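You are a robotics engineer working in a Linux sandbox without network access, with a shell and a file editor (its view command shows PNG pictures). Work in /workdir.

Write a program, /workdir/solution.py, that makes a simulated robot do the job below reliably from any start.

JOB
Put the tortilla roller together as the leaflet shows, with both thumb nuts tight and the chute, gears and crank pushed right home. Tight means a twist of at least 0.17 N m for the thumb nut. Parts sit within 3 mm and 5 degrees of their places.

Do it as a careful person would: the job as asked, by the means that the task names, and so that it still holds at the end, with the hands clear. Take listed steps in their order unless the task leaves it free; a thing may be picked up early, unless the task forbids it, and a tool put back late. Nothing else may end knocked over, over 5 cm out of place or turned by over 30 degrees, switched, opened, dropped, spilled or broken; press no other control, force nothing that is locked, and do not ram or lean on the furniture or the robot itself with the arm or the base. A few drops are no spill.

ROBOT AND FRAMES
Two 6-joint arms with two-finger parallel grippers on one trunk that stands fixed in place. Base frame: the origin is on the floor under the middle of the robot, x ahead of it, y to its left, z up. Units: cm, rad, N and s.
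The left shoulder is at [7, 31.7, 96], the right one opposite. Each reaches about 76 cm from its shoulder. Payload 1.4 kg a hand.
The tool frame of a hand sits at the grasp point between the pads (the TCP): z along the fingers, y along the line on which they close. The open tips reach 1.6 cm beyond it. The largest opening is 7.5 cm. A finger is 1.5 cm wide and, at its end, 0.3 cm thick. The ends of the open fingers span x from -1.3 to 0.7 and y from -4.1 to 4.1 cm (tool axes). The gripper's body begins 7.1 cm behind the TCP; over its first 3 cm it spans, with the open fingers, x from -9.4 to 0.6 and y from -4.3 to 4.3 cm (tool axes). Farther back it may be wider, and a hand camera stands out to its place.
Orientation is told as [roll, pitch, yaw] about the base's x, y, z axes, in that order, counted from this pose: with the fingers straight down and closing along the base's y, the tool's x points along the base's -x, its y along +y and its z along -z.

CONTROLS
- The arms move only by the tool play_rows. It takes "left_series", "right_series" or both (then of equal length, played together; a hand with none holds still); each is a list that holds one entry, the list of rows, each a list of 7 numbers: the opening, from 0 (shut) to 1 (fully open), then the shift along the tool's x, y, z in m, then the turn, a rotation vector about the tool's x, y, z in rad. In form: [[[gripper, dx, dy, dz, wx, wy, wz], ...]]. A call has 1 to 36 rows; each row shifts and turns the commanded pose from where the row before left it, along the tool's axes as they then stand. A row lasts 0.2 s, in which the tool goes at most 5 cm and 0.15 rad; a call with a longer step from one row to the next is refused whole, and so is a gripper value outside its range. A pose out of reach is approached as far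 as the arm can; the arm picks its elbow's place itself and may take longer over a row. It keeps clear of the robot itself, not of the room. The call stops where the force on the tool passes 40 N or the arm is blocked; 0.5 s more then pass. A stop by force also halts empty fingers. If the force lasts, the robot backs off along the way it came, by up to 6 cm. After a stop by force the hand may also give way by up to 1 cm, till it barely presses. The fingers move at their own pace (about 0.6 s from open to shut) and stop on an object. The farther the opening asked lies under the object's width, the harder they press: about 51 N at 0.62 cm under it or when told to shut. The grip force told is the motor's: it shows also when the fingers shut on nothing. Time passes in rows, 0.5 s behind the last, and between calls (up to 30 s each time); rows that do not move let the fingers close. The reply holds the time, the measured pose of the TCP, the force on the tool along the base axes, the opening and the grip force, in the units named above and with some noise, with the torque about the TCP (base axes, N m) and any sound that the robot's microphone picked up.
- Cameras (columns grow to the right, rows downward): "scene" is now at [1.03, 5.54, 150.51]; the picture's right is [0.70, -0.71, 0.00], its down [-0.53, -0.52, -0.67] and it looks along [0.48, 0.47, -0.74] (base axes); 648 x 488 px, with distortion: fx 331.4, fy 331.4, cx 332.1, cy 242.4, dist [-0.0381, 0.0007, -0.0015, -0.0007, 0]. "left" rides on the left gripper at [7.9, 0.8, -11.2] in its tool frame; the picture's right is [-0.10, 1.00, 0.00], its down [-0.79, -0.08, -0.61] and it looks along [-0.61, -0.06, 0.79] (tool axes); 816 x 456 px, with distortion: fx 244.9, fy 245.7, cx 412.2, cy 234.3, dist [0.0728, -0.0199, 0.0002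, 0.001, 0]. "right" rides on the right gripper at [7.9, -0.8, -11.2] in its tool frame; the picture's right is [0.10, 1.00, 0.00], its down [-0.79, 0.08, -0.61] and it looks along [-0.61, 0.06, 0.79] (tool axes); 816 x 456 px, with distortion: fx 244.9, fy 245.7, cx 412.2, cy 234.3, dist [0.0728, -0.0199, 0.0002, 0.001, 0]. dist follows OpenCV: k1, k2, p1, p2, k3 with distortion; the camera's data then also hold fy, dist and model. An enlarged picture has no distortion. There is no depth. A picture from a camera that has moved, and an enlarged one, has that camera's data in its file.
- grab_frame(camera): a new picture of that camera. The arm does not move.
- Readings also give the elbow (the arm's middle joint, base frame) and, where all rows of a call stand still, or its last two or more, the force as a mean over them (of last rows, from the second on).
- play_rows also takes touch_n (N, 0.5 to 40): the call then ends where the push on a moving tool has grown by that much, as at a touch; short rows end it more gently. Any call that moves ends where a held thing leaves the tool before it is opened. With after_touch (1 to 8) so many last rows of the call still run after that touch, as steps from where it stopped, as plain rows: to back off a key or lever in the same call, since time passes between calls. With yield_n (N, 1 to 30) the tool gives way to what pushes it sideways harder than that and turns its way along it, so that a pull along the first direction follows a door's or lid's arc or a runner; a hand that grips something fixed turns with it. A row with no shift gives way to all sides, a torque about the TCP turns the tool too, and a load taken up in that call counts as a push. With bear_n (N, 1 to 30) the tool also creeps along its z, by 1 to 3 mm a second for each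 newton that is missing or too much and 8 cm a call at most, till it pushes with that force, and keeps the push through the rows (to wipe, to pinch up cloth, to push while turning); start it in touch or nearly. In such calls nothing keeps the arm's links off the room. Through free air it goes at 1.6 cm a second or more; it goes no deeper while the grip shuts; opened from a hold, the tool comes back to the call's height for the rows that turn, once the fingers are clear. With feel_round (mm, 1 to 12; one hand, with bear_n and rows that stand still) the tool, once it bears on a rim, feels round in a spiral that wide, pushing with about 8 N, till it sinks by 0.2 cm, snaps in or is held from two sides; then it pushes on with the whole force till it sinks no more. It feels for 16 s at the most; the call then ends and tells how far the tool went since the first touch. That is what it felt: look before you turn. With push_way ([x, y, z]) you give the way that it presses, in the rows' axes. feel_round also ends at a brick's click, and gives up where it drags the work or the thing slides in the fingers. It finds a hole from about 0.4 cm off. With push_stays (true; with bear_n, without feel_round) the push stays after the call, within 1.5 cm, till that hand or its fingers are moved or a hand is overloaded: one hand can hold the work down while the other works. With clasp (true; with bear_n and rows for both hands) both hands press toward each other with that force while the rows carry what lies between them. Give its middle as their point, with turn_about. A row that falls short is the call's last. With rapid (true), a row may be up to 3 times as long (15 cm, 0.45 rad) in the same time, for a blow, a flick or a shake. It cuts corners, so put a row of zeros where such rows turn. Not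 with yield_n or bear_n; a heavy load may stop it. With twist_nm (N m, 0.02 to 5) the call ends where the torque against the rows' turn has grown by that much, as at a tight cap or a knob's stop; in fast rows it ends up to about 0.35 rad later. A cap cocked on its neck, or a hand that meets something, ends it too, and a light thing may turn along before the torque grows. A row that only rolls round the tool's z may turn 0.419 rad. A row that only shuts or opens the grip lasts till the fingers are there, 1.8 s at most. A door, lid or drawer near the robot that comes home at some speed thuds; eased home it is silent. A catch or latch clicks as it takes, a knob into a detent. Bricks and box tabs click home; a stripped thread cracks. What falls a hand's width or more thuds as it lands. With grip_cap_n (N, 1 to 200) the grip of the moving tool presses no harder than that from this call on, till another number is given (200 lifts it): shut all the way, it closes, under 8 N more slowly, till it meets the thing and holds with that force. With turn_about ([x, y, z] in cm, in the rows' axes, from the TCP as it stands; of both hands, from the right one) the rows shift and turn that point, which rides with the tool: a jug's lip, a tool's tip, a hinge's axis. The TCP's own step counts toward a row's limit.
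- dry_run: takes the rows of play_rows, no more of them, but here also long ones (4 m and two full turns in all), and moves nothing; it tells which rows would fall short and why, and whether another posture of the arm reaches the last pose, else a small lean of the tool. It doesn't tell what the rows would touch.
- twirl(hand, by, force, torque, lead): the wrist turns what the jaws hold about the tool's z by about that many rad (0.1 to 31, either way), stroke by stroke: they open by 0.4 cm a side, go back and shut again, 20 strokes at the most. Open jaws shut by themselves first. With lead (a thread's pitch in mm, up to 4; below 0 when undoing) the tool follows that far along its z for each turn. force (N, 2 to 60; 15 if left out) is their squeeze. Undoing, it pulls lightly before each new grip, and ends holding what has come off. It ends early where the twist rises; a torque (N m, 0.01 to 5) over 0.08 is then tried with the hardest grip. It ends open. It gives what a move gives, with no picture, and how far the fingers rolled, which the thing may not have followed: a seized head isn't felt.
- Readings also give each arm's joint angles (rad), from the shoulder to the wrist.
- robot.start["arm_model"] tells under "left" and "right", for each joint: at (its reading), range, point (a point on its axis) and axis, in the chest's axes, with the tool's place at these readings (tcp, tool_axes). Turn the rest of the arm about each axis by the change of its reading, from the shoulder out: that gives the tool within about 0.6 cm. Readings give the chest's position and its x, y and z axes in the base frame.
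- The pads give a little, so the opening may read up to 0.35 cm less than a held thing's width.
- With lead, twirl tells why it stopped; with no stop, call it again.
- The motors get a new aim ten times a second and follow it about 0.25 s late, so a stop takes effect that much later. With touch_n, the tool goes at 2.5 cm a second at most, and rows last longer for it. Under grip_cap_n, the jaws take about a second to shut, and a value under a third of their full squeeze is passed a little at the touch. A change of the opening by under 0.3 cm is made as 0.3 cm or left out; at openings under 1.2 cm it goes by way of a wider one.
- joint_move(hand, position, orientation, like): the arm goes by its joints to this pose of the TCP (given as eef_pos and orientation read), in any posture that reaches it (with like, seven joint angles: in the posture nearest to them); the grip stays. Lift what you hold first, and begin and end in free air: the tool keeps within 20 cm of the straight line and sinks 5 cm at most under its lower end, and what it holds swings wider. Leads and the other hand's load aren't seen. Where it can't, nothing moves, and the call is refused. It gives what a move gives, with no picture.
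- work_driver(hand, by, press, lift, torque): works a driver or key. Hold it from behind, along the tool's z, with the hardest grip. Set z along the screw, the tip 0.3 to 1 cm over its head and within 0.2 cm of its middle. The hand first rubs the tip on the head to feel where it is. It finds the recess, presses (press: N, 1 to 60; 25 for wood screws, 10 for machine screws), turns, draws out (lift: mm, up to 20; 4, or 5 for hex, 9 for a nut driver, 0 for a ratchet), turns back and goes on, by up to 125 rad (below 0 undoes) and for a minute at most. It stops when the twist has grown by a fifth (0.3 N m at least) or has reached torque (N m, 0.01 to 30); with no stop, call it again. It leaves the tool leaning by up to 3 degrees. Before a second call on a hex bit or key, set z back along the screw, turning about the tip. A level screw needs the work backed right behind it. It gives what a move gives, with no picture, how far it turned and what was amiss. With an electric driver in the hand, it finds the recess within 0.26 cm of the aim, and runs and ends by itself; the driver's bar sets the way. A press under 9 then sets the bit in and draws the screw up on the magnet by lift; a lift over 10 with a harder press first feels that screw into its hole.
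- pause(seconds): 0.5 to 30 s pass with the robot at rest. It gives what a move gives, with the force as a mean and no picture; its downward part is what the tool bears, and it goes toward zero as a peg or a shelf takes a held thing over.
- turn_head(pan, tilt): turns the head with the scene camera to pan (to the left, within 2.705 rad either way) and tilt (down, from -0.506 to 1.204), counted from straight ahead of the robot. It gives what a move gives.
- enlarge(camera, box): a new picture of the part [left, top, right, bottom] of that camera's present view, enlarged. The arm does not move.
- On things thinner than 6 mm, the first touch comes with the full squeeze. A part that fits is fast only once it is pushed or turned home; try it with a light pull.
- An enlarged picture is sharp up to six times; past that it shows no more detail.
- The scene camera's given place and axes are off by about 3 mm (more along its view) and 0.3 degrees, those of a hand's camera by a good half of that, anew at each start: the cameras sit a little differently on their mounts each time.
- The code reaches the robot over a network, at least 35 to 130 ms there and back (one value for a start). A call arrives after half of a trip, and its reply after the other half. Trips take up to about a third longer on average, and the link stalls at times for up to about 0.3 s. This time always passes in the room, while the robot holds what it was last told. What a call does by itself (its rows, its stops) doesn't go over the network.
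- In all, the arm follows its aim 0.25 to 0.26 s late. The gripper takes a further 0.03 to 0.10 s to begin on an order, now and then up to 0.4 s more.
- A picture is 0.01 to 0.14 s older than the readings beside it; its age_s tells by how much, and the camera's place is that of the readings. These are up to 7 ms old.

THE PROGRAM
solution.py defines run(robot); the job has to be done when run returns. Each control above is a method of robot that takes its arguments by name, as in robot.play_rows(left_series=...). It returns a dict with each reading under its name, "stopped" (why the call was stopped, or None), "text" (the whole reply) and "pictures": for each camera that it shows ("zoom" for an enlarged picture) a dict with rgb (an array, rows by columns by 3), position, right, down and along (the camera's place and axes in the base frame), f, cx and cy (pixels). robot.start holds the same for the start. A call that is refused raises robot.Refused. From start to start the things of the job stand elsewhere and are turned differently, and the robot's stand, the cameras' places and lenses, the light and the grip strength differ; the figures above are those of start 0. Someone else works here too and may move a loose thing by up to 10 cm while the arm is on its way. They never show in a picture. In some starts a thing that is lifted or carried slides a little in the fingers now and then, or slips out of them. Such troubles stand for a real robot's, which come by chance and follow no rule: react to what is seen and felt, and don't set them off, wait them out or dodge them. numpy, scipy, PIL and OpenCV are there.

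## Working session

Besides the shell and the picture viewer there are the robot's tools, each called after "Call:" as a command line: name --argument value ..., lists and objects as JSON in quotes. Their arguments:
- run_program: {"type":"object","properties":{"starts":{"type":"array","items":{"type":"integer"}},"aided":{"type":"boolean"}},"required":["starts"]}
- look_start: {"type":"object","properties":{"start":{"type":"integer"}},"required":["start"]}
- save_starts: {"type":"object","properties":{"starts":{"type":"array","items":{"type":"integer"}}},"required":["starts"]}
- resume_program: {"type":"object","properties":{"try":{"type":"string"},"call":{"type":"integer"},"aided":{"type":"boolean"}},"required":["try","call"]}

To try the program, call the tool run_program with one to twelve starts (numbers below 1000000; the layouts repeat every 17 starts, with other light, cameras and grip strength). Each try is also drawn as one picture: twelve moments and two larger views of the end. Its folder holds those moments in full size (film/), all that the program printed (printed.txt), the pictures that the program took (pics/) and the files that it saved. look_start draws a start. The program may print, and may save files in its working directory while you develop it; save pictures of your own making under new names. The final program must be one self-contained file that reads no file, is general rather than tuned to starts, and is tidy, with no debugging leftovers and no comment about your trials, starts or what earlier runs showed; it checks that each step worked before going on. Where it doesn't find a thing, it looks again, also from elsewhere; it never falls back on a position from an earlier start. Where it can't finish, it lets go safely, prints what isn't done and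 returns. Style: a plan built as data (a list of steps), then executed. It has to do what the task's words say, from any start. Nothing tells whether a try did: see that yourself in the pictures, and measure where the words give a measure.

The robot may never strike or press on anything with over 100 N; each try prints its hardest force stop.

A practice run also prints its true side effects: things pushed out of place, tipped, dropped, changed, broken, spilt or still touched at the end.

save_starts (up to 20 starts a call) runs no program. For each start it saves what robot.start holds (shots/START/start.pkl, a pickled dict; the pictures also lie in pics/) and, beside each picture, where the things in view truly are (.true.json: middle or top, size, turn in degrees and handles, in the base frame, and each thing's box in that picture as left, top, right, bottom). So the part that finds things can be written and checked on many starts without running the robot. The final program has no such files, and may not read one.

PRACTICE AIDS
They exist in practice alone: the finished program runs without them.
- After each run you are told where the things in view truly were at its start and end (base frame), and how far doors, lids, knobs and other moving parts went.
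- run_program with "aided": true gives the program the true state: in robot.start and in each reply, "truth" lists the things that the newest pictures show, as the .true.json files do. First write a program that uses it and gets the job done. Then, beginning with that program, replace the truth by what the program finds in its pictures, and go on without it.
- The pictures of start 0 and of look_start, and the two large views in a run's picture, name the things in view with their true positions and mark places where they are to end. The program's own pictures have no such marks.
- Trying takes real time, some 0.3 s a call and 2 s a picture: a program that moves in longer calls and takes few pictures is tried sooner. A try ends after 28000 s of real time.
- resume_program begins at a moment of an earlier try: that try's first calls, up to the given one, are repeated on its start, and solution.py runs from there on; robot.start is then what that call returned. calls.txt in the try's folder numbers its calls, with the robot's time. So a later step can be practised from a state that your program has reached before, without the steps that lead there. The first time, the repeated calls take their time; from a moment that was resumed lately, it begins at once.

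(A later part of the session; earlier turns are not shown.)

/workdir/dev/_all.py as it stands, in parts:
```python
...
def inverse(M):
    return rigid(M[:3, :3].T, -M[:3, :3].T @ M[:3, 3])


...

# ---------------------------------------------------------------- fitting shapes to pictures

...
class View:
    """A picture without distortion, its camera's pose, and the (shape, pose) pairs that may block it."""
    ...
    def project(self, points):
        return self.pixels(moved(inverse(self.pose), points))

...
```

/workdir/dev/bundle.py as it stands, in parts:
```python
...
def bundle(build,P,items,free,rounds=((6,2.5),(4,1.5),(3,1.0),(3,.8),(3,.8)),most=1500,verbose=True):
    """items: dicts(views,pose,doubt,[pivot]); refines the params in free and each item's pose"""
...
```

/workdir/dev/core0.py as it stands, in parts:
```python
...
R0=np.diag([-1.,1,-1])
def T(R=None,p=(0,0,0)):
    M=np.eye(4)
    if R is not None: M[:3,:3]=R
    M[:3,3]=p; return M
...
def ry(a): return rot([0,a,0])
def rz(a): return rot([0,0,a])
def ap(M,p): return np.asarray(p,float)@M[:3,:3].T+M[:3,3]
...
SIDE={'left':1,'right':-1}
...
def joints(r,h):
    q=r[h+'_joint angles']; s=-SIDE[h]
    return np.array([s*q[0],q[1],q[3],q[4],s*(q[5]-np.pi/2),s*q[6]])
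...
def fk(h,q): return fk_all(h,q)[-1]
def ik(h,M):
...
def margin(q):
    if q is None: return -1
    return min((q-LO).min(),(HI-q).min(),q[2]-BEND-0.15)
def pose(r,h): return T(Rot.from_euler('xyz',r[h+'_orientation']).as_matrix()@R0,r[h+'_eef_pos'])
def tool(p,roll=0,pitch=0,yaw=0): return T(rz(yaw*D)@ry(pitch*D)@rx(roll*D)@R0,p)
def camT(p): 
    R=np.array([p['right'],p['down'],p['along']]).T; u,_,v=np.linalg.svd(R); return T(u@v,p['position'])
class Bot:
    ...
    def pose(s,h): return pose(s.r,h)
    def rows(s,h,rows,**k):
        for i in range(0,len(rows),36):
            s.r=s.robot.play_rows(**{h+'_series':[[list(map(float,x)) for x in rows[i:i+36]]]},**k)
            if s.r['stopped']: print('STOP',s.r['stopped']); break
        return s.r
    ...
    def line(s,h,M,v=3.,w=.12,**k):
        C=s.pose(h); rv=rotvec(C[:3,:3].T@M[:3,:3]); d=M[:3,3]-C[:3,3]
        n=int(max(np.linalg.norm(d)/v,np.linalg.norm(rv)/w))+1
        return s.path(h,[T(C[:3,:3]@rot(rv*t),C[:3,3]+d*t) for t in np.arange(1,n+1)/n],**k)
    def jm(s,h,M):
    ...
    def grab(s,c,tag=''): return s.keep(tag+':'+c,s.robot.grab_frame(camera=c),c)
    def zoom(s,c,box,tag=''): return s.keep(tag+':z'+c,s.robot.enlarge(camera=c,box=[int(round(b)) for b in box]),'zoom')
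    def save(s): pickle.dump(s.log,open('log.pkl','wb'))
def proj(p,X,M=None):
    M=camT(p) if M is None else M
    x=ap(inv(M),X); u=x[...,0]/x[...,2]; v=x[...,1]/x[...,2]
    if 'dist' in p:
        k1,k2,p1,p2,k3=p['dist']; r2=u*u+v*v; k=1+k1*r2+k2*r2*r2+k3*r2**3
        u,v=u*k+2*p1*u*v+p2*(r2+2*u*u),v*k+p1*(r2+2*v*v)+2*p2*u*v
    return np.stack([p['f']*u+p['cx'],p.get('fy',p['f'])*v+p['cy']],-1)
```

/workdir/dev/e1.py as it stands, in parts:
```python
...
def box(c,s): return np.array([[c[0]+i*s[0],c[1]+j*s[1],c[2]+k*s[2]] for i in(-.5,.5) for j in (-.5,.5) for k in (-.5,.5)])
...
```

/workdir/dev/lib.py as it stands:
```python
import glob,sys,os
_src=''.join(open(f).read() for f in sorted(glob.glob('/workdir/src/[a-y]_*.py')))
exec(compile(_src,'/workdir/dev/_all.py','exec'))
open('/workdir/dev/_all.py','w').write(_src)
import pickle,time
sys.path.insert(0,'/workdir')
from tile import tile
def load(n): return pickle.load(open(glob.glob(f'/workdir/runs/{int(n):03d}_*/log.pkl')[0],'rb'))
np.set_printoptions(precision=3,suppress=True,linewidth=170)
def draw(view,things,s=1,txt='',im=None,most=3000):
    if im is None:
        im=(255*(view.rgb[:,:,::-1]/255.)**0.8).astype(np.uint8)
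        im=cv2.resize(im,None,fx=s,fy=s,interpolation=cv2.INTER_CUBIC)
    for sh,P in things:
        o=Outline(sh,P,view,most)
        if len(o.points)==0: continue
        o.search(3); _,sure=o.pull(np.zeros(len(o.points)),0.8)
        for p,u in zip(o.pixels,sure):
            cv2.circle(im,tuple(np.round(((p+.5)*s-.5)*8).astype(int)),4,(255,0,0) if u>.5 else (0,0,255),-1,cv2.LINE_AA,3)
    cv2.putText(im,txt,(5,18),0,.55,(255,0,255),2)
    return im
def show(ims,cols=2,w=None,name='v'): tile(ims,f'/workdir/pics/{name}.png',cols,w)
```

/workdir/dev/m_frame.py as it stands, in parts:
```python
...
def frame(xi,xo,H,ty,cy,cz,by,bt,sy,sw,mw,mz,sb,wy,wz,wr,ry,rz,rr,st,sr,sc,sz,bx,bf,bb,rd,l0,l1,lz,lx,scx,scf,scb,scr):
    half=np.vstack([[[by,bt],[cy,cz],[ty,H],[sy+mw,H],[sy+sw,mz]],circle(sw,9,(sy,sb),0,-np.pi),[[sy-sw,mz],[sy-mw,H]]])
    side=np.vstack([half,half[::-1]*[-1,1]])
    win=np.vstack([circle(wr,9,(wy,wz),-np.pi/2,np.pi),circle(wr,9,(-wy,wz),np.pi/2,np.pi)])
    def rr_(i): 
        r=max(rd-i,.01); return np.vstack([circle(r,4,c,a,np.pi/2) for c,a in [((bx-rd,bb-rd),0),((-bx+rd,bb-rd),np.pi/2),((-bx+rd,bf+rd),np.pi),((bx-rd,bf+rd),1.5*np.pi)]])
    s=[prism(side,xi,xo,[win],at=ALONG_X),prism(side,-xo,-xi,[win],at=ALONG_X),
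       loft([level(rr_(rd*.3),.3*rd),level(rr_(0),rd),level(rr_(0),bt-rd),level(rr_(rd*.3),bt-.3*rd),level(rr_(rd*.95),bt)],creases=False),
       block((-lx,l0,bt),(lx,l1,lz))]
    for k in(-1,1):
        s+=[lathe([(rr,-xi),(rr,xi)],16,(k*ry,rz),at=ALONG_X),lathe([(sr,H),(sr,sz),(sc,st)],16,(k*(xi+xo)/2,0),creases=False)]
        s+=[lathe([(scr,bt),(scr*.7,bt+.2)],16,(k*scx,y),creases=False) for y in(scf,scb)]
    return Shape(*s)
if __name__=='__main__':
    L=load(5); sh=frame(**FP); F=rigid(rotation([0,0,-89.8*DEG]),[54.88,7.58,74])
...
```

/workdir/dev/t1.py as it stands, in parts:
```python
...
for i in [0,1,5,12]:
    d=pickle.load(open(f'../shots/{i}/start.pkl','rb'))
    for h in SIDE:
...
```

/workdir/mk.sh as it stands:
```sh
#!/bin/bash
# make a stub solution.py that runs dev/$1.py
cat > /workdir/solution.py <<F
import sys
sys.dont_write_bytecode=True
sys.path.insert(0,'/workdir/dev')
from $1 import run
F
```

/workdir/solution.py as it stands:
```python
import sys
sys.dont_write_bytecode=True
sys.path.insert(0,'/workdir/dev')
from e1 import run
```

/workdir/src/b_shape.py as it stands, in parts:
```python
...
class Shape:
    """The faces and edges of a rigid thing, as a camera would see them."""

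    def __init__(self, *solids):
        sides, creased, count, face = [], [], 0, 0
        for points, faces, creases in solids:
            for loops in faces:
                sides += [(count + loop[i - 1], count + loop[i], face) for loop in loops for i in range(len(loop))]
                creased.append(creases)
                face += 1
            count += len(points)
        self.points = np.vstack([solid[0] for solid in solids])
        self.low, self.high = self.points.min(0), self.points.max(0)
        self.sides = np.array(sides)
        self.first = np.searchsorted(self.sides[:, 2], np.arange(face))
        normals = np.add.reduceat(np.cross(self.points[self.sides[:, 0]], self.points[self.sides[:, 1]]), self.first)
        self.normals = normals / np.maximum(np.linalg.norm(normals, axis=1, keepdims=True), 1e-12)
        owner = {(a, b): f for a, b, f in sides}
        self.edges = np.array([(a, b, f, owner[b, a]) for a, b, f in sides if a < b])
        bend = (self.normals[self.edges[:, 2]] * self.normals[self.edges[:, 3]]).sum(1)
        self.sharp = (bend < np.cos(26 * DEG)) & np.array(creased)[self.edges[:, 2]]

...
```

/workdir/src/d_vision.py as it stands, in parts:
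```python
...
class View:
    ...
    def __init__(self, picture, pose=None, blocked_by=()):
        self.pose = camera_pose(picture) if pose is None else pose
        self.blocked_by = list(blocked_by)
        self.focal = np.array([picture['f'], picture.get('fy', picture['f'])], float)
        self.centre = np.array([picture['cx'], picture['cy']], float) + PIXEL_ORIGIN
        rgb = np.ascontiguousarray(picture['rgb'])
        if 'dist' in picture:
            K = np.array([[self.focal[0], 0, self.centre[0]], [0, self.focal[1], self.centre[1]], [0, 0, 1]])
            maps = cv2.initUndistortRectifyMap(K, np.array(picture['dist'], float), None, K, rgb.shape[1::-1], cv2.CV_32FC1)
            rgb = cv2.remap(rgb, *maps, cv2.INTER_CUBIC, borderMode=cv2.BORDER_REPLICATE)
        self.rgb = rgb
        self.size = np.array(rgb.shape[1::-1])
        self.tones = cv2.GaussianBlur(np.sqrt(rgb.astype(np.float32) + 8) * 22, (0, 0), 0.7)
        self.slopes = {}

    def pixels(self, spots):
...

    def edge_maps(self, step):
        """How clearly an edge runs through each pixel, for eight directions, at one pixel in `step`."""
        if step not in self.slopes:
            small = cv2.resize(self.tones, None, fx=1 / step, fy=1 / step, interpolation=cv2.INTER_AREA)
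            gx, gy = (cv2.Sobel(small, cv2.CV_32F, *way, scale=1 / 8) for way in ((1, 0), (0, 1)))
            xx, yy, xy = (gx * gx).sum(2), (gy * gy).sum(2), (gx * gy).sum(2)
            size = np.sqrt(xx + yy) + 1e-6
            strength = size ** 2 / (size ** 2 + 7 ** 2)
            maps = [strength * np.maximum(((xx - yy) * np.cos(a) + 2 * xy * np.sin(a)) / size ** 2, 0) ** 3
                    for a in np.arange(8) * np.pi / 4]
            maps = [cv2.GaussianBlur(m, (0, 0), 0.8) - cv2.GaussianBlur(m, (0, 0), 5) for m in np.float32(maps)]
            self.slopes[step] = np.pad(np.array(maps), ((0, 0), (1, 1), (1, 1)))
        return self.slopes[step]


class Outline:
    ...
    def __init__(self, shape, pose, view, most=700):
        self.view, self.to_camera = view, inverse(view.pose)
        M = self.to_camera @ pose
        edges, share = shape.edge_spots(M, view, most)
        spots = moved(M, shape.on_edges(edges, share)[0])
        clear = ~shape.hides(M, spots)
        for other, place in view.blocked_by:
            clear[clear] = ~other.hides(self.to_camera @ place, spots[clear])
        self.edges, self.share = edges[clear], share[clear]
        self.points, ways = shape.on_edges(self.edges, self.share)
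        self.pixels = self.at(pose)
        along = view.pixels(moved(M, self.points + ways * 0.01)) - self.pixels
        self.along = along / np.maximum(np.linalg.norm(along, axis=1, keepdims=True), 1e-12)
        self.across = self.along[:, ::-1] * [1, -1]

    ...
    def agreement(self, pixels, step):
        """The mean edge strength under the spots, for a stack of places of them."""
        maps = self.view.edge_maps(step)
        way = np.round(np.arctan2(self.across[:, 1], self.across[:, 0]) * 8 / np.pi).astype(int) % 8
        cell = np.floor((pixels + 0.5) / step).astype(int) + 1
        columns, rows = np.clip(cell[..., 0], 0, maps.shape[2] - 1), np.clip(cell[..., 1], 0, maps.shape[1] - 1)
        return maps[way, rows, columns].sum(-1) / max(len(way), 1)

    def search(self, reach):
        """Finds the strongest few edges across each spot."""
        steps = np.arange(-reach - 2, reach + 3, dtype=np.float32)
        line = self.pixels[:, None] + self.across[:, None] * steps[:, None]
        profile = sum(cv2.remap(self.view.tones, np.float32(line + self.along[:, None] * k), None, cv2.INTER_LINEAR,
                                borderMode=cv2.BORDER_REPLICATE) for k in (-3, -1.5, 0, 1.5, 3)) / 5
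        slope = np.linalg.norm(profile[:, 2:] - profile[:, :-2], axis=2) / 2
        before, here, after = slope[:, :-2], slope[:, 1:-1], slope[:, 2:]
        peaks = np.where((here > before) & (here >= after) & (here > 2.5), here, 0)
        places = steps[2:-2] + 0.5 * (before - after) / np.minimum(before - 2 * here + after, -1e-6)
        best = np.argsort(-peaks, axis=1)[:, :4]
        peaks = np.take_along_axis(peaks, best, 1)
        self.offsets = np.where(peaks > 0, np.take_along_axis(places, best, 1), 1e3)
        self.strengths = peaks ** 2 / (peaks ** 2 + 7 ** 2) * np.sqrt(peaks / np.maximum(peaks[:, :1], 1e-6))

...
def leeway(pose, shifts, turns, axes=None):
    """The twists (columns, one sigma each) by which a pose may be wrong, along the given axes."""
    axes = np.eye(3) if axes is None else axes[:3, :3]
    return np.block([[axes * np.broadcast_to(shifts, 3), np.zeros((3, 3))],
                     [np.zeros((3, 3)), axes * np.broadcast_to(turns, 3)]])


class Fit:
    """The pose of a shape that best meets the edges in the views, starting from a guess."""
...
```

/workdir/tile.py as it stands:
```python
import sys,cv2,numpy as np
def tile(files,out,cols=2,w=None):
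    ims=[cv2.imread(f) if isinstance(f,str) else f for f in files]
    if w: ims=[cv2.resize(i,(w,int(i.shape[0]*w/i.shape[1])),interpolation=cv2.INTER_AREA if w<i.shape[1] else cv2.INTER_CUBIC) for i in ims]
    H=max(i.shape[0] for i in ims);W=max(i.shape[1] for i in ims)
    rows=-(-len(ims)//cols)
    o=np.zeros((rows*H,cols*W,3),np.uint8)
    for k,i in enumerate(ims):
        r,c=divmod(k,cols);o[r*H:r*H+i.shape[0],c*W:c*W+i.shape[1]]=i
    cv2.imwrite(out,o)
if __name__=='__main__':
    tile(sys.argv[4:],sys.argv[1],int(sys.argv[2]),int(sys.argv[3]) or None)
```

View /workdir/pics/v.png

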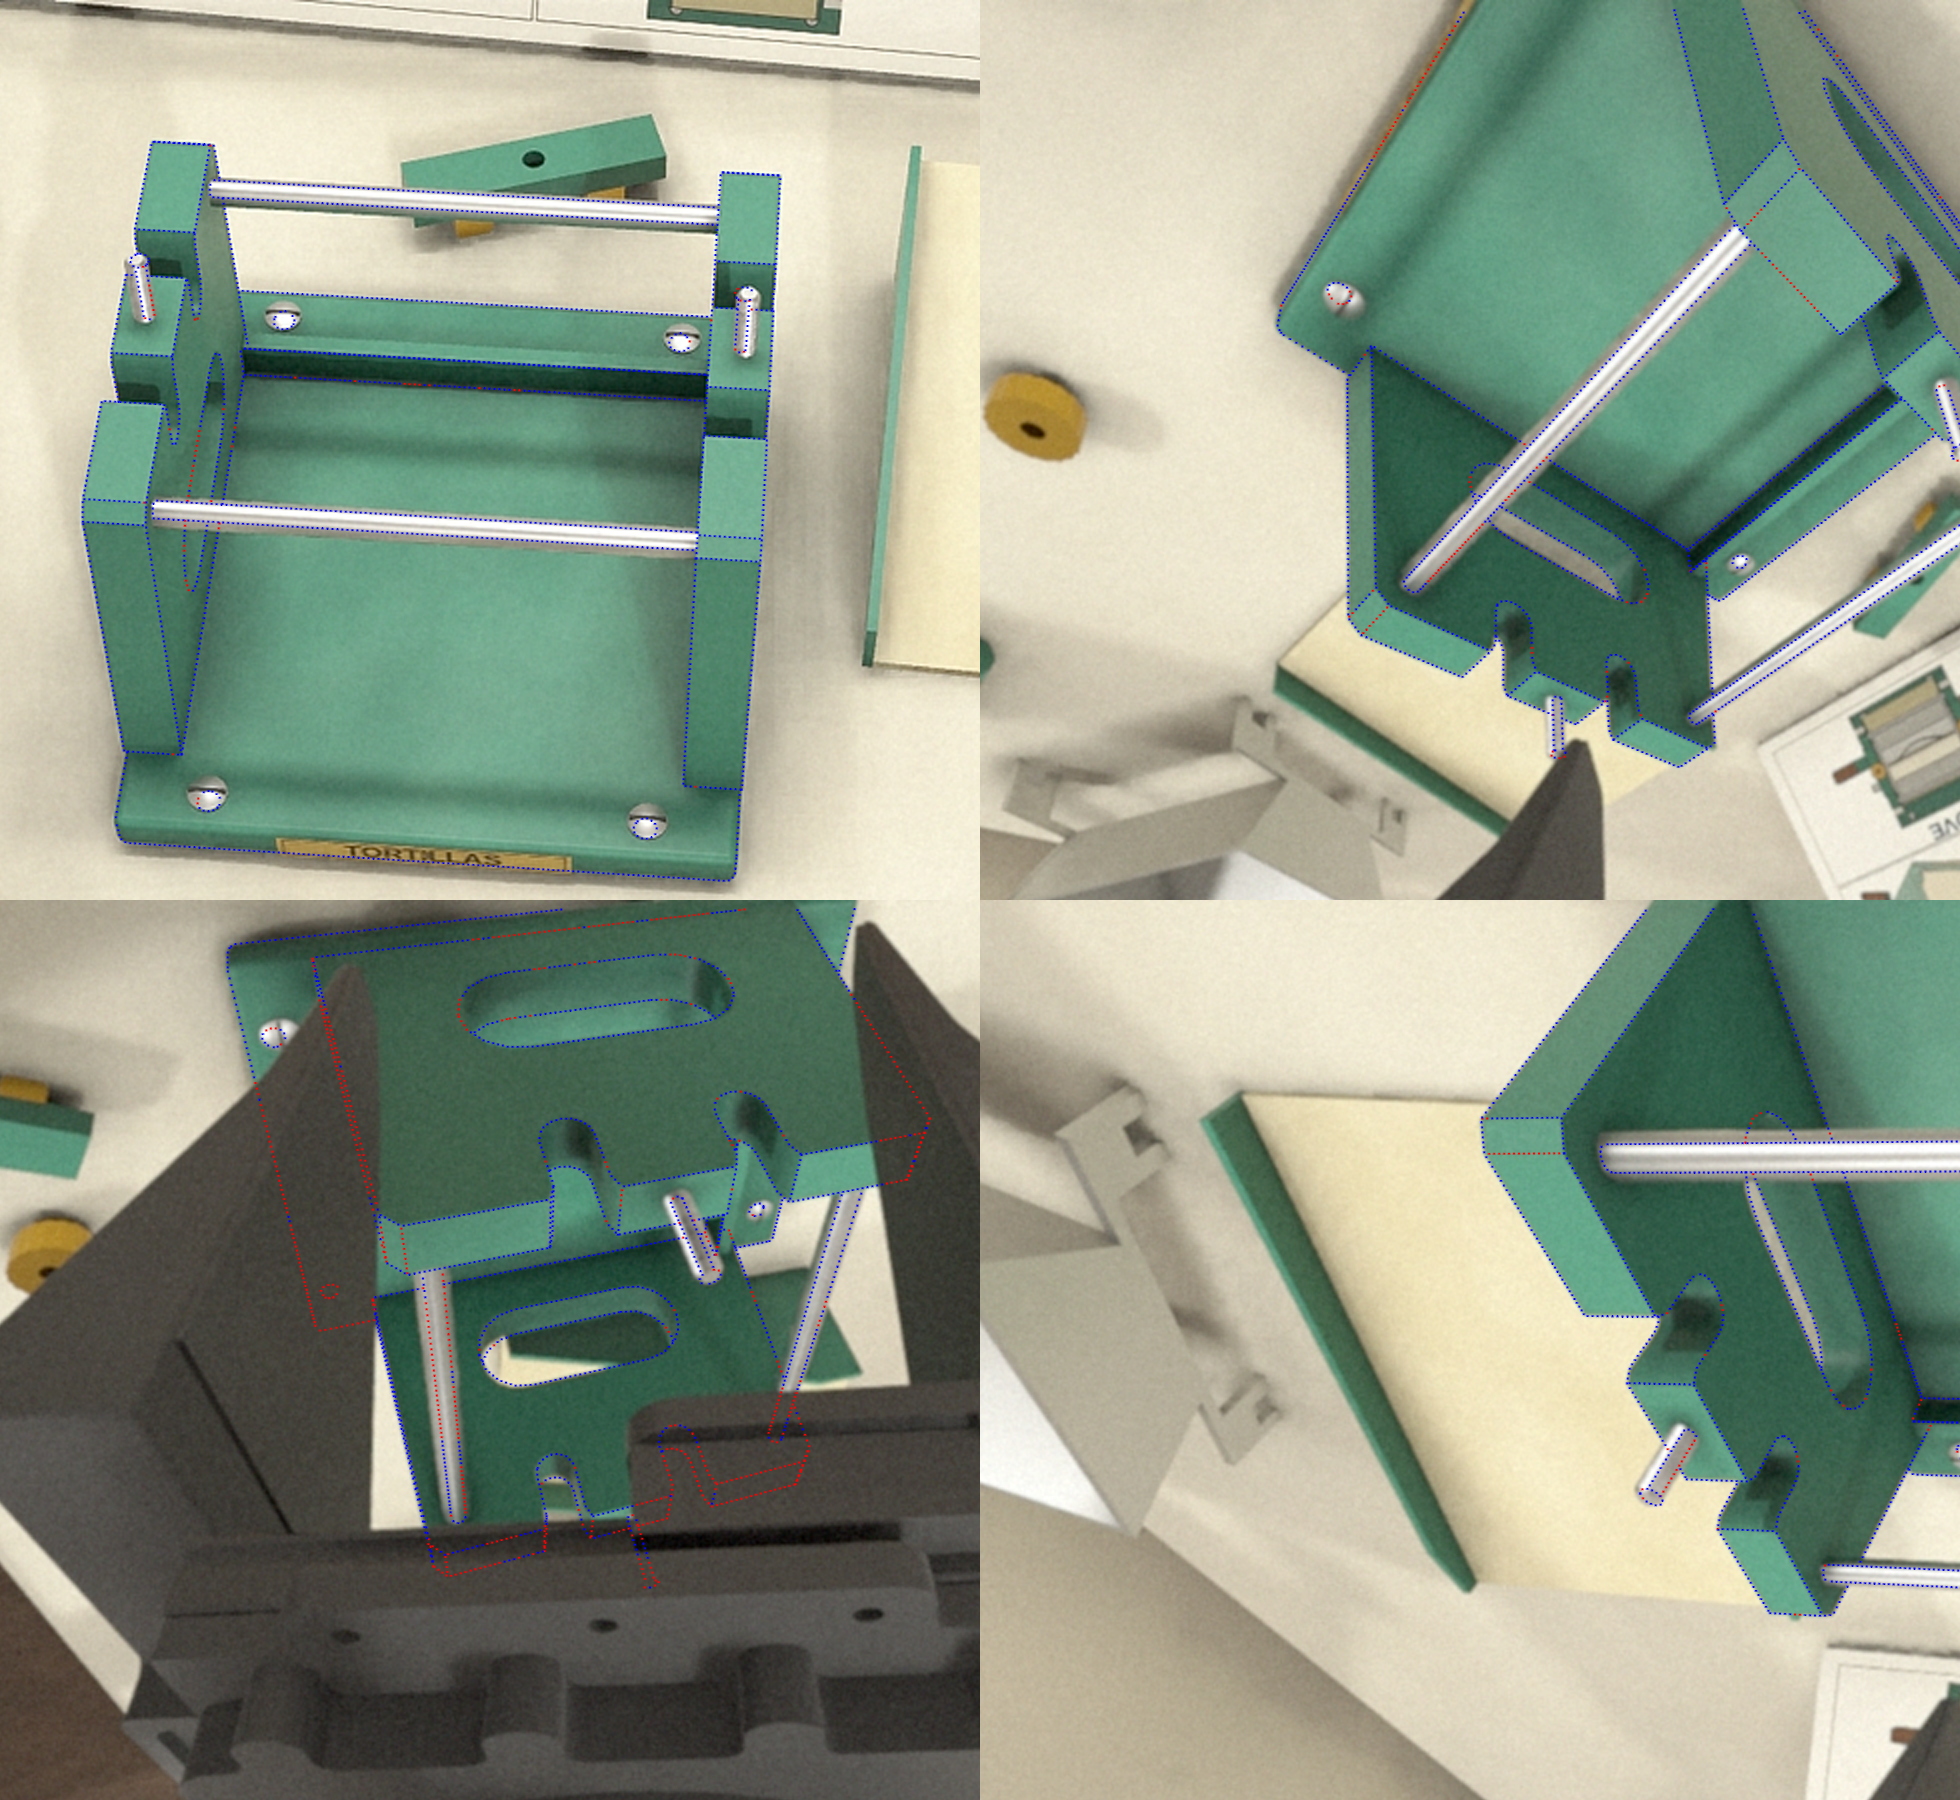

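```bash
cd /workdir/dev; cat > t4.py <<'E'
from lib import *
def ortho(v,z=74,s=6,x0=0,x1=110,y0=-60,y1=85):
    xs=np.arange(x1,x0,-1/s); ys=np.arange(y1,y0,-1/s)
    P=np.stack(np.broadcast_arrays(xs[:,None],ys[None,:],z),-1)
    im=cv2.remap(v.rgb[:,:,::-1].copy(),np.float32(v.project(P)),None,cv2.INTER_LINEAR)
    for x in range(x0,x1,10):
        cv2.putText(im,str(x),(0,int((x1-x)*s)),0,.4,(255,0,0))
        for y in range(y0,y1,10): cv2.drawMarker(im,(int((y1-y)*s),int((x1-x)*s)),(0,0,255),0,5)
    for y in range(y0,y1,10): cv2.putText(im,str(y),(int((y1-y)*s)-8,10),0,.4,(255,0,0))
    return im
if __name__=='__main__':
    ims=[ortho(View(load(5)[0]['pic']))]
    for i in [0,10,12,13,2]:
        ims.append(ortho(View(pickle.load(open(f'../shots/{i}/start.pkl','rb'))['pictures']['scene'])))
    show(ims,2)
E
python3 t4.py
```

```text
(no output)
```

View /workdir/pics/v.png

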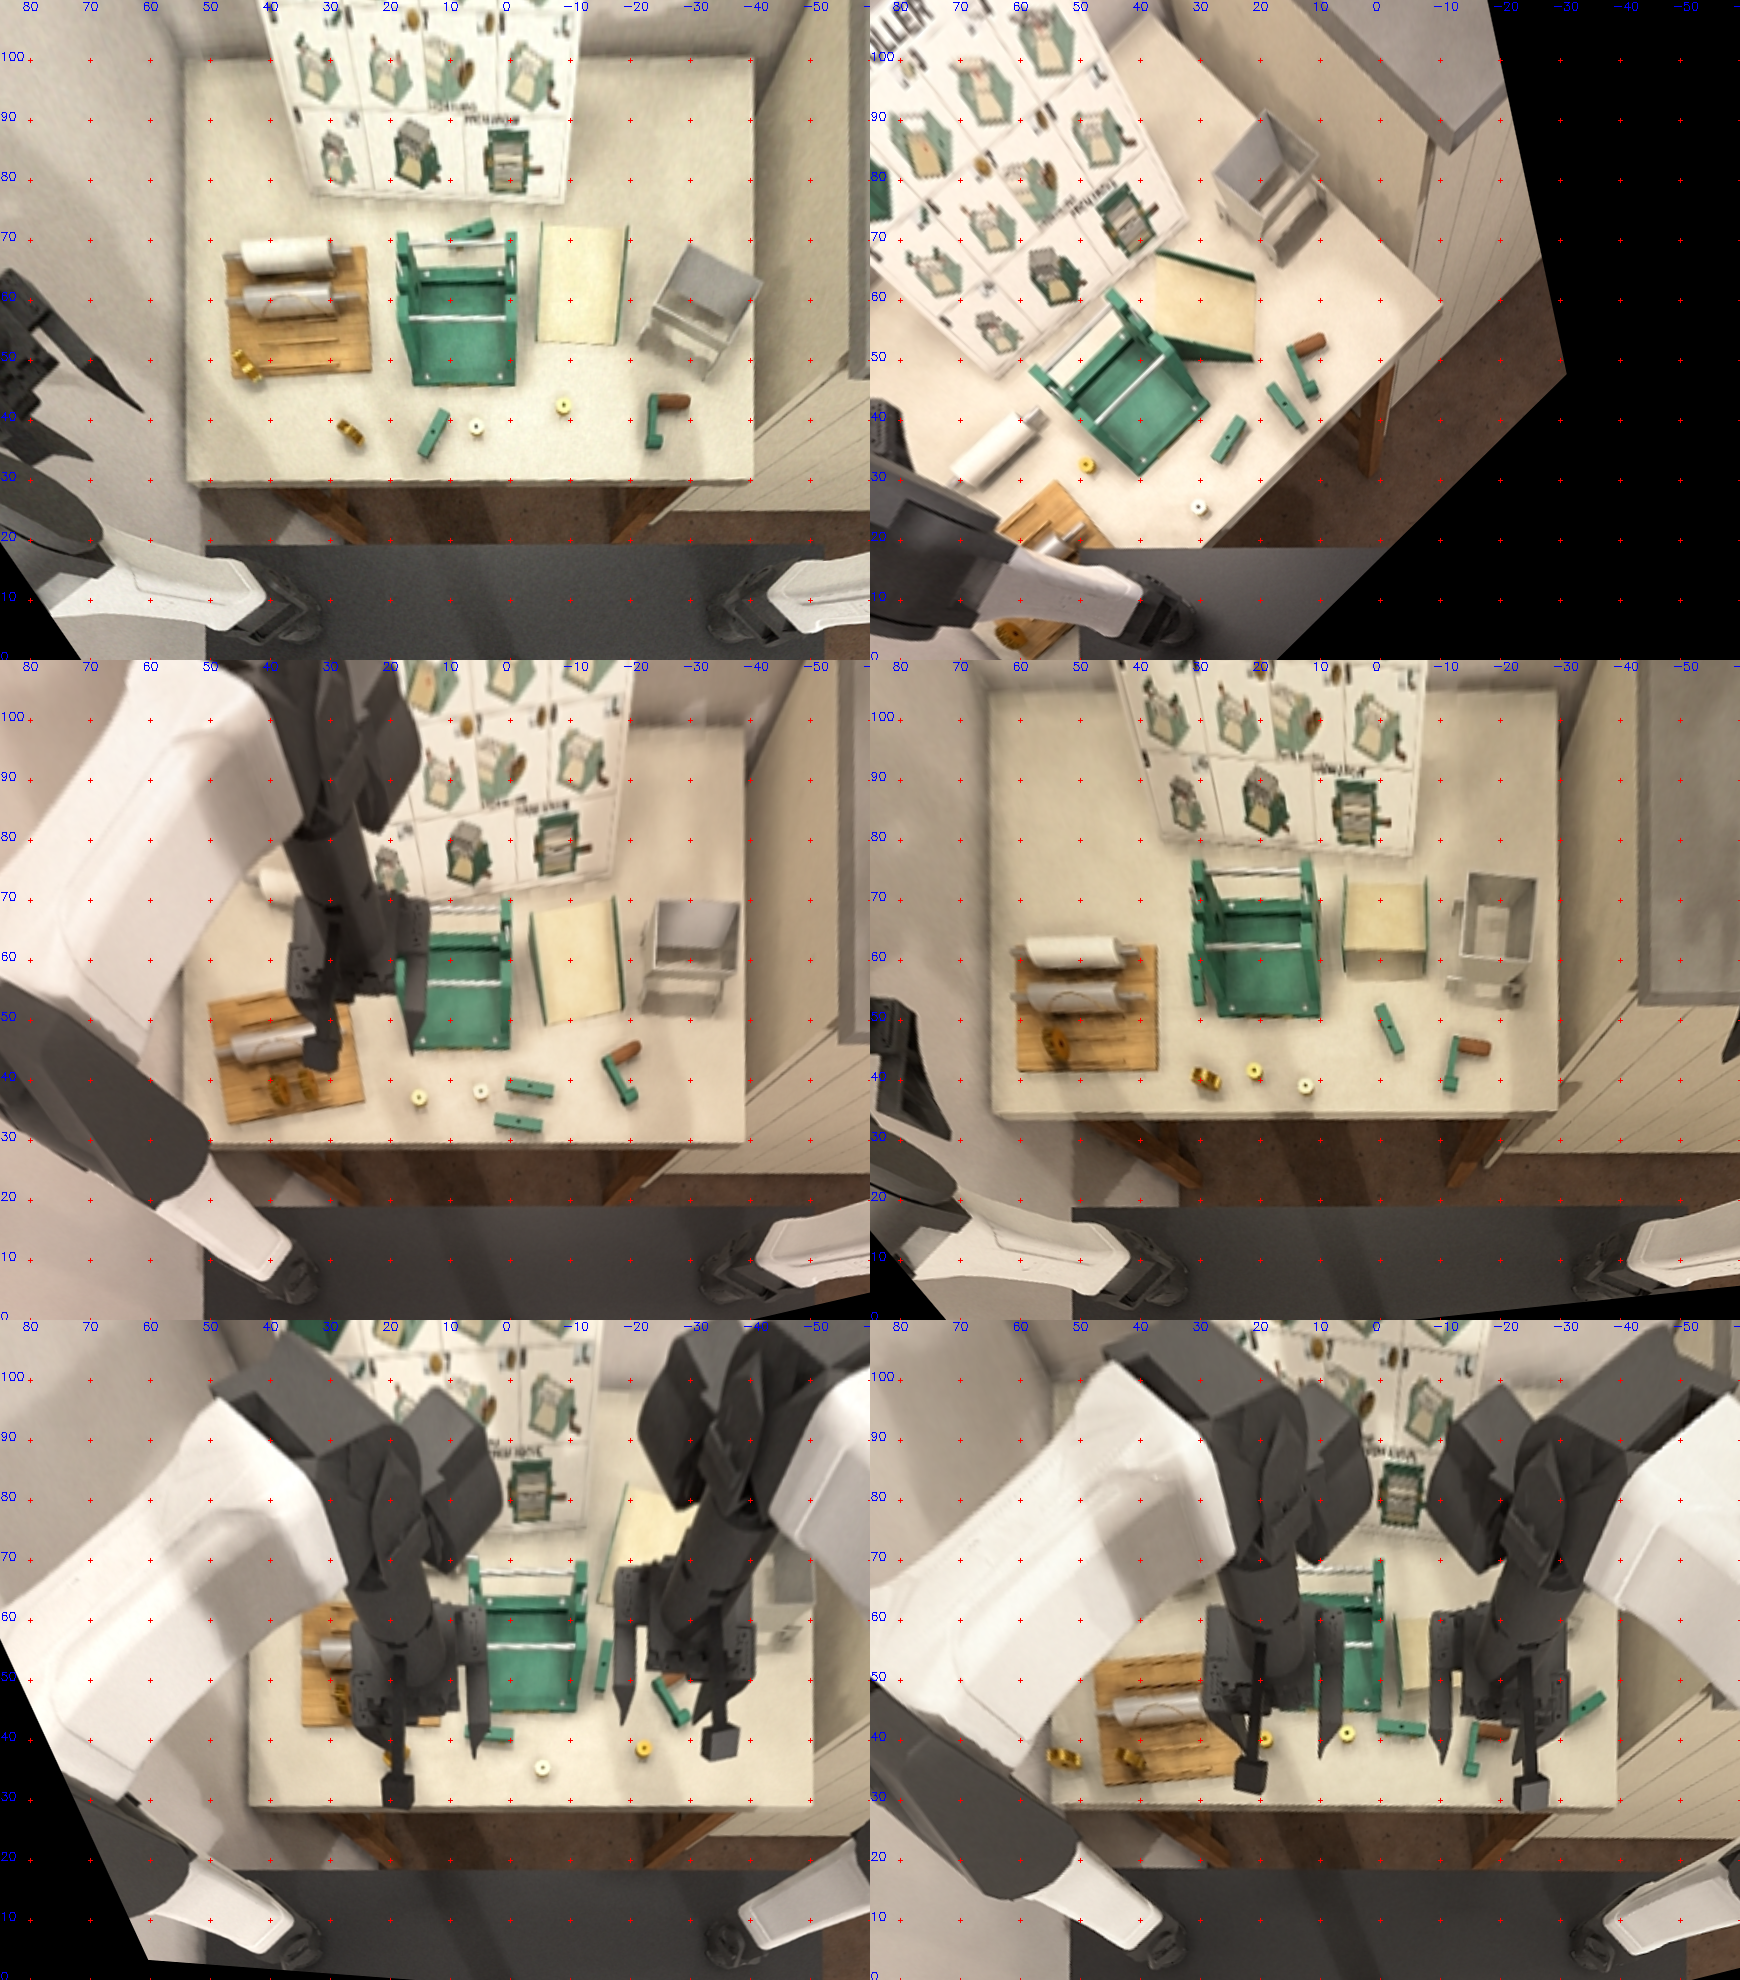

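```bash
cd /workdir; python3 - <<'E'
s=open('src/d_vision.py').read()
s=s.replace('''        self.tones = cv2.GaussianBlur(np.sqrt(rgb.astype(np.float32) + 8) * 22, (0, 0), 0.7)
        self.slopes = {}
''','''        self.smooth = cv2.GaussianBlur(rgb.astype(np.float32), (0, 0), 0.7)
        opponents = np.float32([[0.5, 0.5, 0.5], [1.3, -1.3, 0], [0.6, 0.6, -1.2]])
        self.tones = cv2.transform(np.sqrt(self.smooth + 8) * 22, opponents)
        self.slopes, self.paints = {}, {}

    def paint(self, name):
        """How far each pixel has this paint's colour, from 0 to 1."""
        if name not in self.paints:
            red, green, blue = cv2.split(cv2.GaussianBlur(self.smooth, (0, 0), 0.7) + 4)
            if name == 'green':
                share = ((green - red) / (green + red) - 0.05) / 0.07
            elif name == 'brass':
                share = ((red - blue) / (red + blue) - 0.25) / 0.12
            else:
                share = np.ones_like(red)
            self.paints[name] = np.clip(share, 0, 1)
        return self.paints[name]
''')
s=s.replace('''    def edge_maps(self, step):
        """How clearly an edge runs through each pixel, for eight directions, at one pixel in `step`."""
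        if step not in self.slopes:
            small = cv2.resize(self.tones, None, fx=1 / step, fy=1 / step, interpolation=cv2.INTER_AREA)
''','''    def edge_maps(self, step, paint):
        """How clearly an edge of this paint runs through each pixel, for eight directions, at one pixel in `step`."""
        if (step, paint) not in self.slopes:
            small, painted = (cv2.resize(image, None, fx=1 / step, fy=1 / step, interpolation=cv2.INTER_AREA)
                              for image in (self.tones, self.paint(paint)))
''')
s=s.replace("strength = size ** 2 / (size ** 2 + 7 ** 2)","strength = size ** 2 / (size ** 2 + 7 ** 2) * cv2.dilate(painted, np.ones((3, 3), np.uint8))")
s=s.replace("self.slopes[step] =","self.slopes[step, paint] =").replace("return self.slopes[step]","return self.slopes[step, paint]")
s=s.replace("self.view, self.to_camera = view, inverse(view.pose)","self.view, self.paint, self.to_camera = view, shape.paint, inverse(view.pose)")
s=s.replace("self.view.edge_maps(step)","self.view.edge_maps(step, self.paint)")
s=s.replace('''        peaks = np.where((here > before) & (here >= after) & (here > 2.5), here, 0)
''','''        painted = cv2.remap(self.view.paint(self.paint), np.float32(line), None, cv2.INTER_LINEAR)
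        peaks = np.where((here > before) & (here >= after) & (here > 2.5), here, 0) * np.maximum(painted[:, :-4], painted[:, 4:])
''')
open('src/d_vision.py','w').write(s)
s=open('src/b_shape.py').read()
s=s.replace('''    def __init__(self, *solids):
''','''    def __init__(self, *solids, paint=None):
        self.paint = paint
''')
open('src/b_shape.py','w').write(s)
s=open('dev/m_frame.py').read()
s=s.replace("return Shape(*s)","return Shape(*s,paint='green')").replace("(lx,l1,lz)","(lx,l0+.6,lz)")
open('dev/m_frame.py','w').write(s)
E
cd dev; cat > t3.py <<'E'
from m_frame import *
import core0
L=load(5); idx,ps=pickle.load(open('f5.pkl','rb')); F=ps[0][0]
P=dict(pickle.load(open('FP.pkl','rb')),rr=.4,ry=5.4,rz=10.2,sr=.3,sc=.2,sz=13.35,scr=.55,scf=-8.45,scb=8.45)
sh=frame(**P); items=[]
for i,(p,s) in zip(idx,ps):
    v=View(L[i]['pic'])
    if i in(33,37):
        piv=v.pose[:3,3]; d=leeway(F,.6,.06); f=Fit(sh,F,[v],d,70,piv); f=Fit(sh,F,[v],d,8,piv,f.state); p=f.pose; print(i,f.match)
    items.append(dict(views=[v],pose=p,doubt=leeway(F,[.3,.3,.02],[.003,.003,.05]) if i==1 else leeway(F,.5,.03),i=i))
free=[k for k in P if k not in('lx','xo','l1')]
P=bundle(frame,P,items,free,rounds=((6,2.5),(4,1.5),(3,1.0),(3,.8),(3,.8)))
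pickle.dump(P,open('FP2.pkl','wb')); F=items[0]['pose']; print(F)
out=[]
for it in items[1:]:
    e=L[it['i']]; h='left' if 'left' in e['tag'] else 'right'
    C=it['views'][0].pose; Ct=F@inverse(it['pose'])@C; Tr=core0.pose(e['r'],h); Tt=Ct@inverse(C)@Tr
    g=gap(Tr,Tt); print(h,it['i'],g[:3],g[3:]/DEG,'tool',Tr[:3,:3].T@g[:3],Tr[:3,:3].T@g[3:]/DEG,core0.joints(e['r'],h), core0.ik(h,Tt)-core0.ik(h,Tr) if core0.ik(h,Tt) is not None else None)
E
python3 t3.py
```

```text
33 0.32910094123613065
37 0.45934508352587
xi=6.907~0.002, H=11.285~0.015, ty=6.014~0.007, cy=6.407~0.005, cz=10.862~0.017, by=7.188~0.006, bt=1.273~0.016, sy=2.105~0.003, sw=0.635~0.004, mw=0.787~0.004, mz=10.911~0.036, sb=9.586~0.018, wy=2.118~0.011, wz=4.662~0.015, wr=1.630~0.005, ry=5.424~0.004, rz=10.095~0.015, rr=0.395~0.002, st=13.508~0.043, sr=0.241~0.006, sc=0.150~0.034, sz=13.300~0.158, bx=8.474~0.010, bf=-9.424~0.009, bb=9.500~0.019, rd=0.268~0.028, l0=6.145~0.010, lz=2.509~0.017, scx=6.010~0.007, scf=-8.377~0.009, scb=8.514~0.016, scr=0.535~0.005
match [0.76 0.62 0.76 0.48 0.42 0.69 0.71 0.54 0.58 0.77 0.72 0.34 0.54 0.47 0.38 0.74 0.51 0.53 0.59]
[[ 0.002  1.    -0.002 54.864]
 [-1.     0.002  0.003  7.553]
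 [ 0.003  0.002  1.    74.053]
 [ 0.     0.     0.     1.   ]]
left 13 [-0.008 -0.622  0.41 ] [-2.057 -0.75   3.151] tool [-0.04  -0.659 -0.345] [ 1.599 -1.048 -3.327] [-0.506  0.744  0.864  1.363  0.014 -0.515] [-0.002 -0.031  0.04  -0.039  0.014 -0.061]
left 15 [-0.177 -0.633  0.455] [-2.494 -0.411  2.442] tool [ 0.021 -0.719 -0.347] [ 1.433 -1.007 -3.047] [-0.473  0.6    1.073  1.035  0.016 -0.473] [-0.005 -0.028  0.038 -0.037  0.011 -0.058]
left 17 [-0.032 -0.55   0.375] [-1.993 -0.86   3.256] tool [-0.023 -0.587 -0.316] [ 1.486 -1.22  -3.408] [-0.55   0.574  1.473  0.913  0.011 -0.545] [-0.002 -0.028  0.032 -0.037  0.01  -0.062]
left 19 [-0.163 -0.335  0.561] [-2.685 -0.072  2.349] tool [-0.082 -0.517 -0.424] [ 1.315 -1.079 -3.136] [-0.569  0.291  2.183  0.066  0.039 -0.583] [-0.001 -0.025  0.027 -0.031  0.007 -0.057]
left 21 [-0.241 -0.477  0.504] [-2.631 -0.541  2.444] tool [-0.33  -0.449 -0.478] [ 0.477 -1.693 -3.178] [-0.382  0.513  1.234  0.953 -0.007  0.314] [-0.001 -0.026  0.024 -0.024  0.016 -0.056]
left 23 [-0.094 -0.326  0.312] [-2.337 -1.018  2.843] tool [-0.344 -0.047 -0.303] [-1.086 -1.671 -3.258] [-0.347  0.646  1.107  1.129 -0.021  1.14 ] [ 0.001 -0.023  0.025 -0.032  0.018 -0.055]
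left 25 [ 0.008 -0.075  0.426] [-2.214 -1.142  2.869] tool [-0.1    0.108 -0.407] [-1.124 -1.517 -3.297] [-0.246  0.606  1.449  0.827 -0.026  1.239] [ 0.007 -0.021  0.015 -0.023  0.02  -0.05 ]
left 27 [-0.056 -0.244  0.341] [-1.847 -1.192  3.414] tool [-0.177 -0.178 -0.34 ] [ 0.012 -1.981 -3.544] [-0.307  0.642  1.285  1.124 -0.01   0.574] [ 0.007 -0.026  0.025 -0.028  0.019 -0.055]
left 29 [-0.008 -0.374  0.552] [-2.449 -0.928  2.96 ] tool [-0.163 -0.436 -0.478] [ 1.383 -1.311 -3.463] [-0.304  0.717  0.967  1.108  0.014 -0.305] [ 0.003 -0.035  0.045 -0.039  0.016 -0.058]
left 31 [-0.081 -0.355  0.52 ] [-2.776 -0.484  2.31 ] tool [-0.184 -0.461 -0.395] [ 1.159 -1.128 -3.265] [-0.354  0.621  1.094  0.82   0.016 -0.361] [ 0.001 -0.028  0.038 -0.036  0.012 -0.056]
left 33 [0.198 1.71  0.288] [ 3.784 -0.056  6.723] tool [-1.126  1.15  -0.675] [-4.438 -4.618 -4.301] [-0.531  0.473  1.405  0.745  0.051 -1.066] [-0.001 -0.02  -0.004  0.057 -0.107 -0.076]
left 35 [-0.063 -0.561  0.318] [-1.899 -0.767  3.44 ] tool [-0.156 -0.556 -0.294] [ 1.216 -1.423 -3.539] [-0.541  0.431  1.211  1.407  0.002 -0.202] [ 0.    -0.021  0.017 -0.025  0.015 -0.062]
right 37 [ 0.08  -0.37   0.136] [-0.994 -0.364 -0.059] tool [-0.1   -0.35  -0.173] [ 0.989 -0.364 -0.108] [ 0.747  0.92   0.88   1.166 -0.014  0.752] [-0.001 -0.001 -0.005  0.014  0.017 -0.003]
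right 39 [ 0.108 -0.577  0.057] [-1.056 -0.126 -0.139] tool [-0.17  -0.507 -0.249] [ 1.014 -0.076 -0.34 ] [ 0.763  0.55   1.82   0.171 -0.042  0.773] [-0.006 -0.007  0.001  0.018  0.01  -0.011]
right 41 [-0.091 -0.316  0.279] [-0.805  0.061 -0.014] tool [ 0.129 -0.2   -0.36 ] [ 0.523  0.557 -0.261] [ 0.579  0.838  0.691  1.168 -0.002 -0.117] [-0.001  0.005 -0.022  0.026  0.01  -0.005]
right 43 [-0.019 -0.44   0.404] [-0.629 -0.011  0.028] tool [ 0.392 -0.116 -0.436] [ 0.054  0.602 -0.175] [ 0.473  0.785  1.141  0.962  0.024 -1.012] [-0.005 -0.007 -0.003  0.014  0.008 -0.007]
right 45 [ 0.08  -0.504  0.385] [-0.8   -0.224 -0.221] tool [ 0.305 -0.397 -0.398] [0.699 0.479 0.147] [ 0.536  0.883  0.866  1.304  0.005 -0.342] [-0.005 -0.004 -0.006  0.014  0.014 -0.003]
right 47 [ 0.129 -0.428  0.064] [-1.032  0.057 -0.13 ] tool [-0.34  -0.247 -0.163] [ 0.916 -0.441 -0.227] [ 0.71   0.824  0.857  0.939 -0.044  1.246] [-0.004  0.008 -0.024  0.029  0.011 -0.008]
```

```bash
cd /workdir; cat > dev/e2.py <<'E'
from core0 import *
from e1 import box
OFF={'left':np.array([0,-.027,.03,-.033,.015,-.057]),'right':np.array([-.003,0,-.008,.018,.012,-.005])}
def true_cam(b,h): return fk(h,ik(h,b.pose(h))+OFF[h])@b.mount[h]
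def zoom_pts(b,h,pts,tag):
    p=dict(b.robot.start['pictures'][h]); C=true_cam(b,h) if h!='scene' else camT(p)
    uv=proj(p,pts,C); H,W=p['rgb'].shape[:2]; lo=np.maximum(uv.min(0),0); hi=np.minimum(uv.max(0),[W,H])
    if (hi-lo).min()<10: return
    b.zoom(h,[*lo,*hi],tag); b.log[-1]['cam']=C
def view(b,h,c,d,tilt,yaw,zmin):
    s=SIDE[h]; az=np.arctan2(c[1]-30*s,c[0]-6)
    R=rz(az)@ry(-tilt*D)@rz(yaw*D)@R0; ray=R@[-np.sin(24*D),0,np.cos(24*D)]
    for dd in np.arange(d,40):
        M=T(R,c-ray*dd-R@b.mount[h][:3,3])
        low=ap(M,[[0,4,1.6],[0,-4,1.6],[10,0,-10],[-9,4,-7],[-9,-4,-7]])
        if low[:,2].min()>zmin: break
    q=ik(h,M)
    if margin(q)<.08 or ap(M,[[10,0,-11]])[0,1]>52: print('skip',c,tilt,yaw); return False
    for k in (0,):
        C=b.pose(h); up=T(None,[0,0,3])
        if C[2,3]<90 and margin(ik(h,up@C))>.02: b.line(h,up@C)
    b.jm(h,fk(h,q-OFF[h])); return True
def run(robot):
    b=Bot(robot); tr=robot.start['truth']
    b.jm('left',tool([24,30,101])); b.jm('right',tool([24,-30,101]))
    P=lambda n,k=0:np.array([t for t in tr if n in t['name']][k]['centre'])
    jobs=[('left','gear',P('gear',1),[4.4]*3,80,[(0,0),(15,70),(30,60),(40,20),(10,-80),(25,-60)]),
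          ('left','nut',P('nut',0),[3,3,2.4],79,[(0,0),(30,0),(55,0),(20,-70)]),
          ('left','bar',P('bar',1),[8,6,2.4],79,[(0,0),(30,0),(55,0),(20,-70),(10,70)]),
          ('left','form',P('forming'),[5,22,5],84,[(20,0),(45,0),(20,70),(20,-60)]),
          ('left','formR',P('forming')+[0,-8.5,0],[4,6,4],83,[(20,0),(45,0),(20,-60)]),
          ('left','formL',P('forming')+[-.4,8.5,0],[4,6,4],83,[(20,0),(45,0),(20,-60)]),
          ('left','plain',P('plain'),[5,22,5],84,[(35,0),(35,-60)]),
          ('right','crank',P('crank'),[10,8,2.4],79,[(0,0),(35,0),(10,80),(10,-80),(25,-60)]),
          ('right','hub',P('crank')+[-3.3,2.2,0],[3.5]*3,79,[(10,-90),(20,-100),(10,90)]),
          ('right','hopper',P('hopper'),[16,16,8],85,[(20,0),(45,0),(60,0),(20,70),(20,-70)]),
          ('right','chute',P('chute'),[15,14,6],89,[(25,0),(45,0),(25,70),(25,-70)])]
    last=None
    for h,n,c,s,zmin,V in jobs:
        if last and last!=h: b.jm(last,tool([24,30*SIDE[last],101]))
        if n in('form','plain','hopper','chute'): b.jm(h,tool([30,28*SIDE[h],98],pitch=-10))
        last=h
        for tilt,yaw in V:
            if view(b,h,c,max(15,max(s)*1.1),tilt,yaw,zmin): zoom_pts(b,h,box(c,np.array(s)+1),n)
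    # the right gripper, seen by the scene camera
    for k,(pi,ya,g) in enumerate([(0,0,1),(-50,0,1),(-80,0,1),(-80,-90,1),(-80,90,1),(-80,90,0),(-50,0,0),(0,90,0)]):
        M=T(rz(45*D)@ry(pi*D)@rz(ya*D)@R0,[30,-6,101] if pi==0 else [38,2,108]); b.g['right']=g
        if margin(ik('right',M))<0: print('no',k); continue
        b.jm('right',M); b.rows('right',[[g,0,0,0,0,0,0]]*3)
        zoom_pts(b,'scene',ap(M,box([0,0,-8],[20,12,22])),'grip'); b.log[-1]['tool']=fk('right',ik('right',b.pose('right'))+OFF['right'])
        if k in(0,5): b.grab('right','own'); b.zoom('right',[300,130,520,300],'own')
    b.save()
E
./mk.sh e2
```

```text
(no output)
```

Call:
run_program --starts '[1]' --aided true

```text
start 1: the program ran to its end; ended at 189 s after 145 calls; force stops 0; side effects: none; picture: runs/006_start1/film.png
truly, at the start (base frame, cm): tortilla chute middle [59.4, -10.7, 76.9], turned -92.0 degrees; plain roller middle [64.6, 35.9, 76.8], turned -87.0 degrees; forming roller middle [57.4, 35.1, 76.8], turned -87.0 degrees; bearing bar middle [69.0, 6.9, 75.0], turned -161.0 degrees; bearing bar middle [36.7, 12.9, 75.0], turned -118.0 degrees; roller gear middle [47.0, 42.5, 76.8], turned -55.0 degrees; roller gear middle [36.5, 26.2, 76.0], turned -37.0 degrees; roller crank middle [38.6, -25.3, 75.1], turned -92.0 degrees; dough hopper middle [54.3, -29.0, 77.9], turned -119.0 degrees; thumb nut middle [37.8, 6.0, 74.8], turned -88.0 degrees; thumb nut middle [41.1, -8.3, 74.8], turned 109.0 degrees; drying board middle [57.2, 35.3, 74.7], turned -87.0 degrees
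truly, at the end (base frame, cm): tortilla chute middle [59.4, -10.7, 76.9], turned -92.0 degrees; plain roller middle [64.6, 35.9, 76.8], turned -87.0 degrees; forming roller middle [57.4, 35.1, 76.8], turned -87.0 degrees; bearing bar middle [69.0, 6.9, 75.0], turned -161.0 degrees; bearing bar middle [36.7, 12.9, 75.0], turned -118.0 degrees; roller gear middle [47.0, 42.5, 76.8], turned -55.0 degrees; roller gear middle [36.5, 26.2, 76.0], turned -37.0 degrees; roller crank middle [38.6, -25.3, 75.1], turned -92.0 degrees; dough hopper middle [54.3, -29.0, 77.9], turned -119.0 degrees; thumb nut middle [37.8, 6.0, 74.8], turned -88.0 degrees; thumb nut middle [41.1, -8.3, 74.8], turned 109.0 degrees; drying board middle [57.2, 35.3, 74.7], turned -87.0 degrees
skip [37.8  6.  74.8] 55 0
skip [36.7 12.9 75. ] 55 0
skip [ 54.3 -29.   77.9] 60 0
no 0
```

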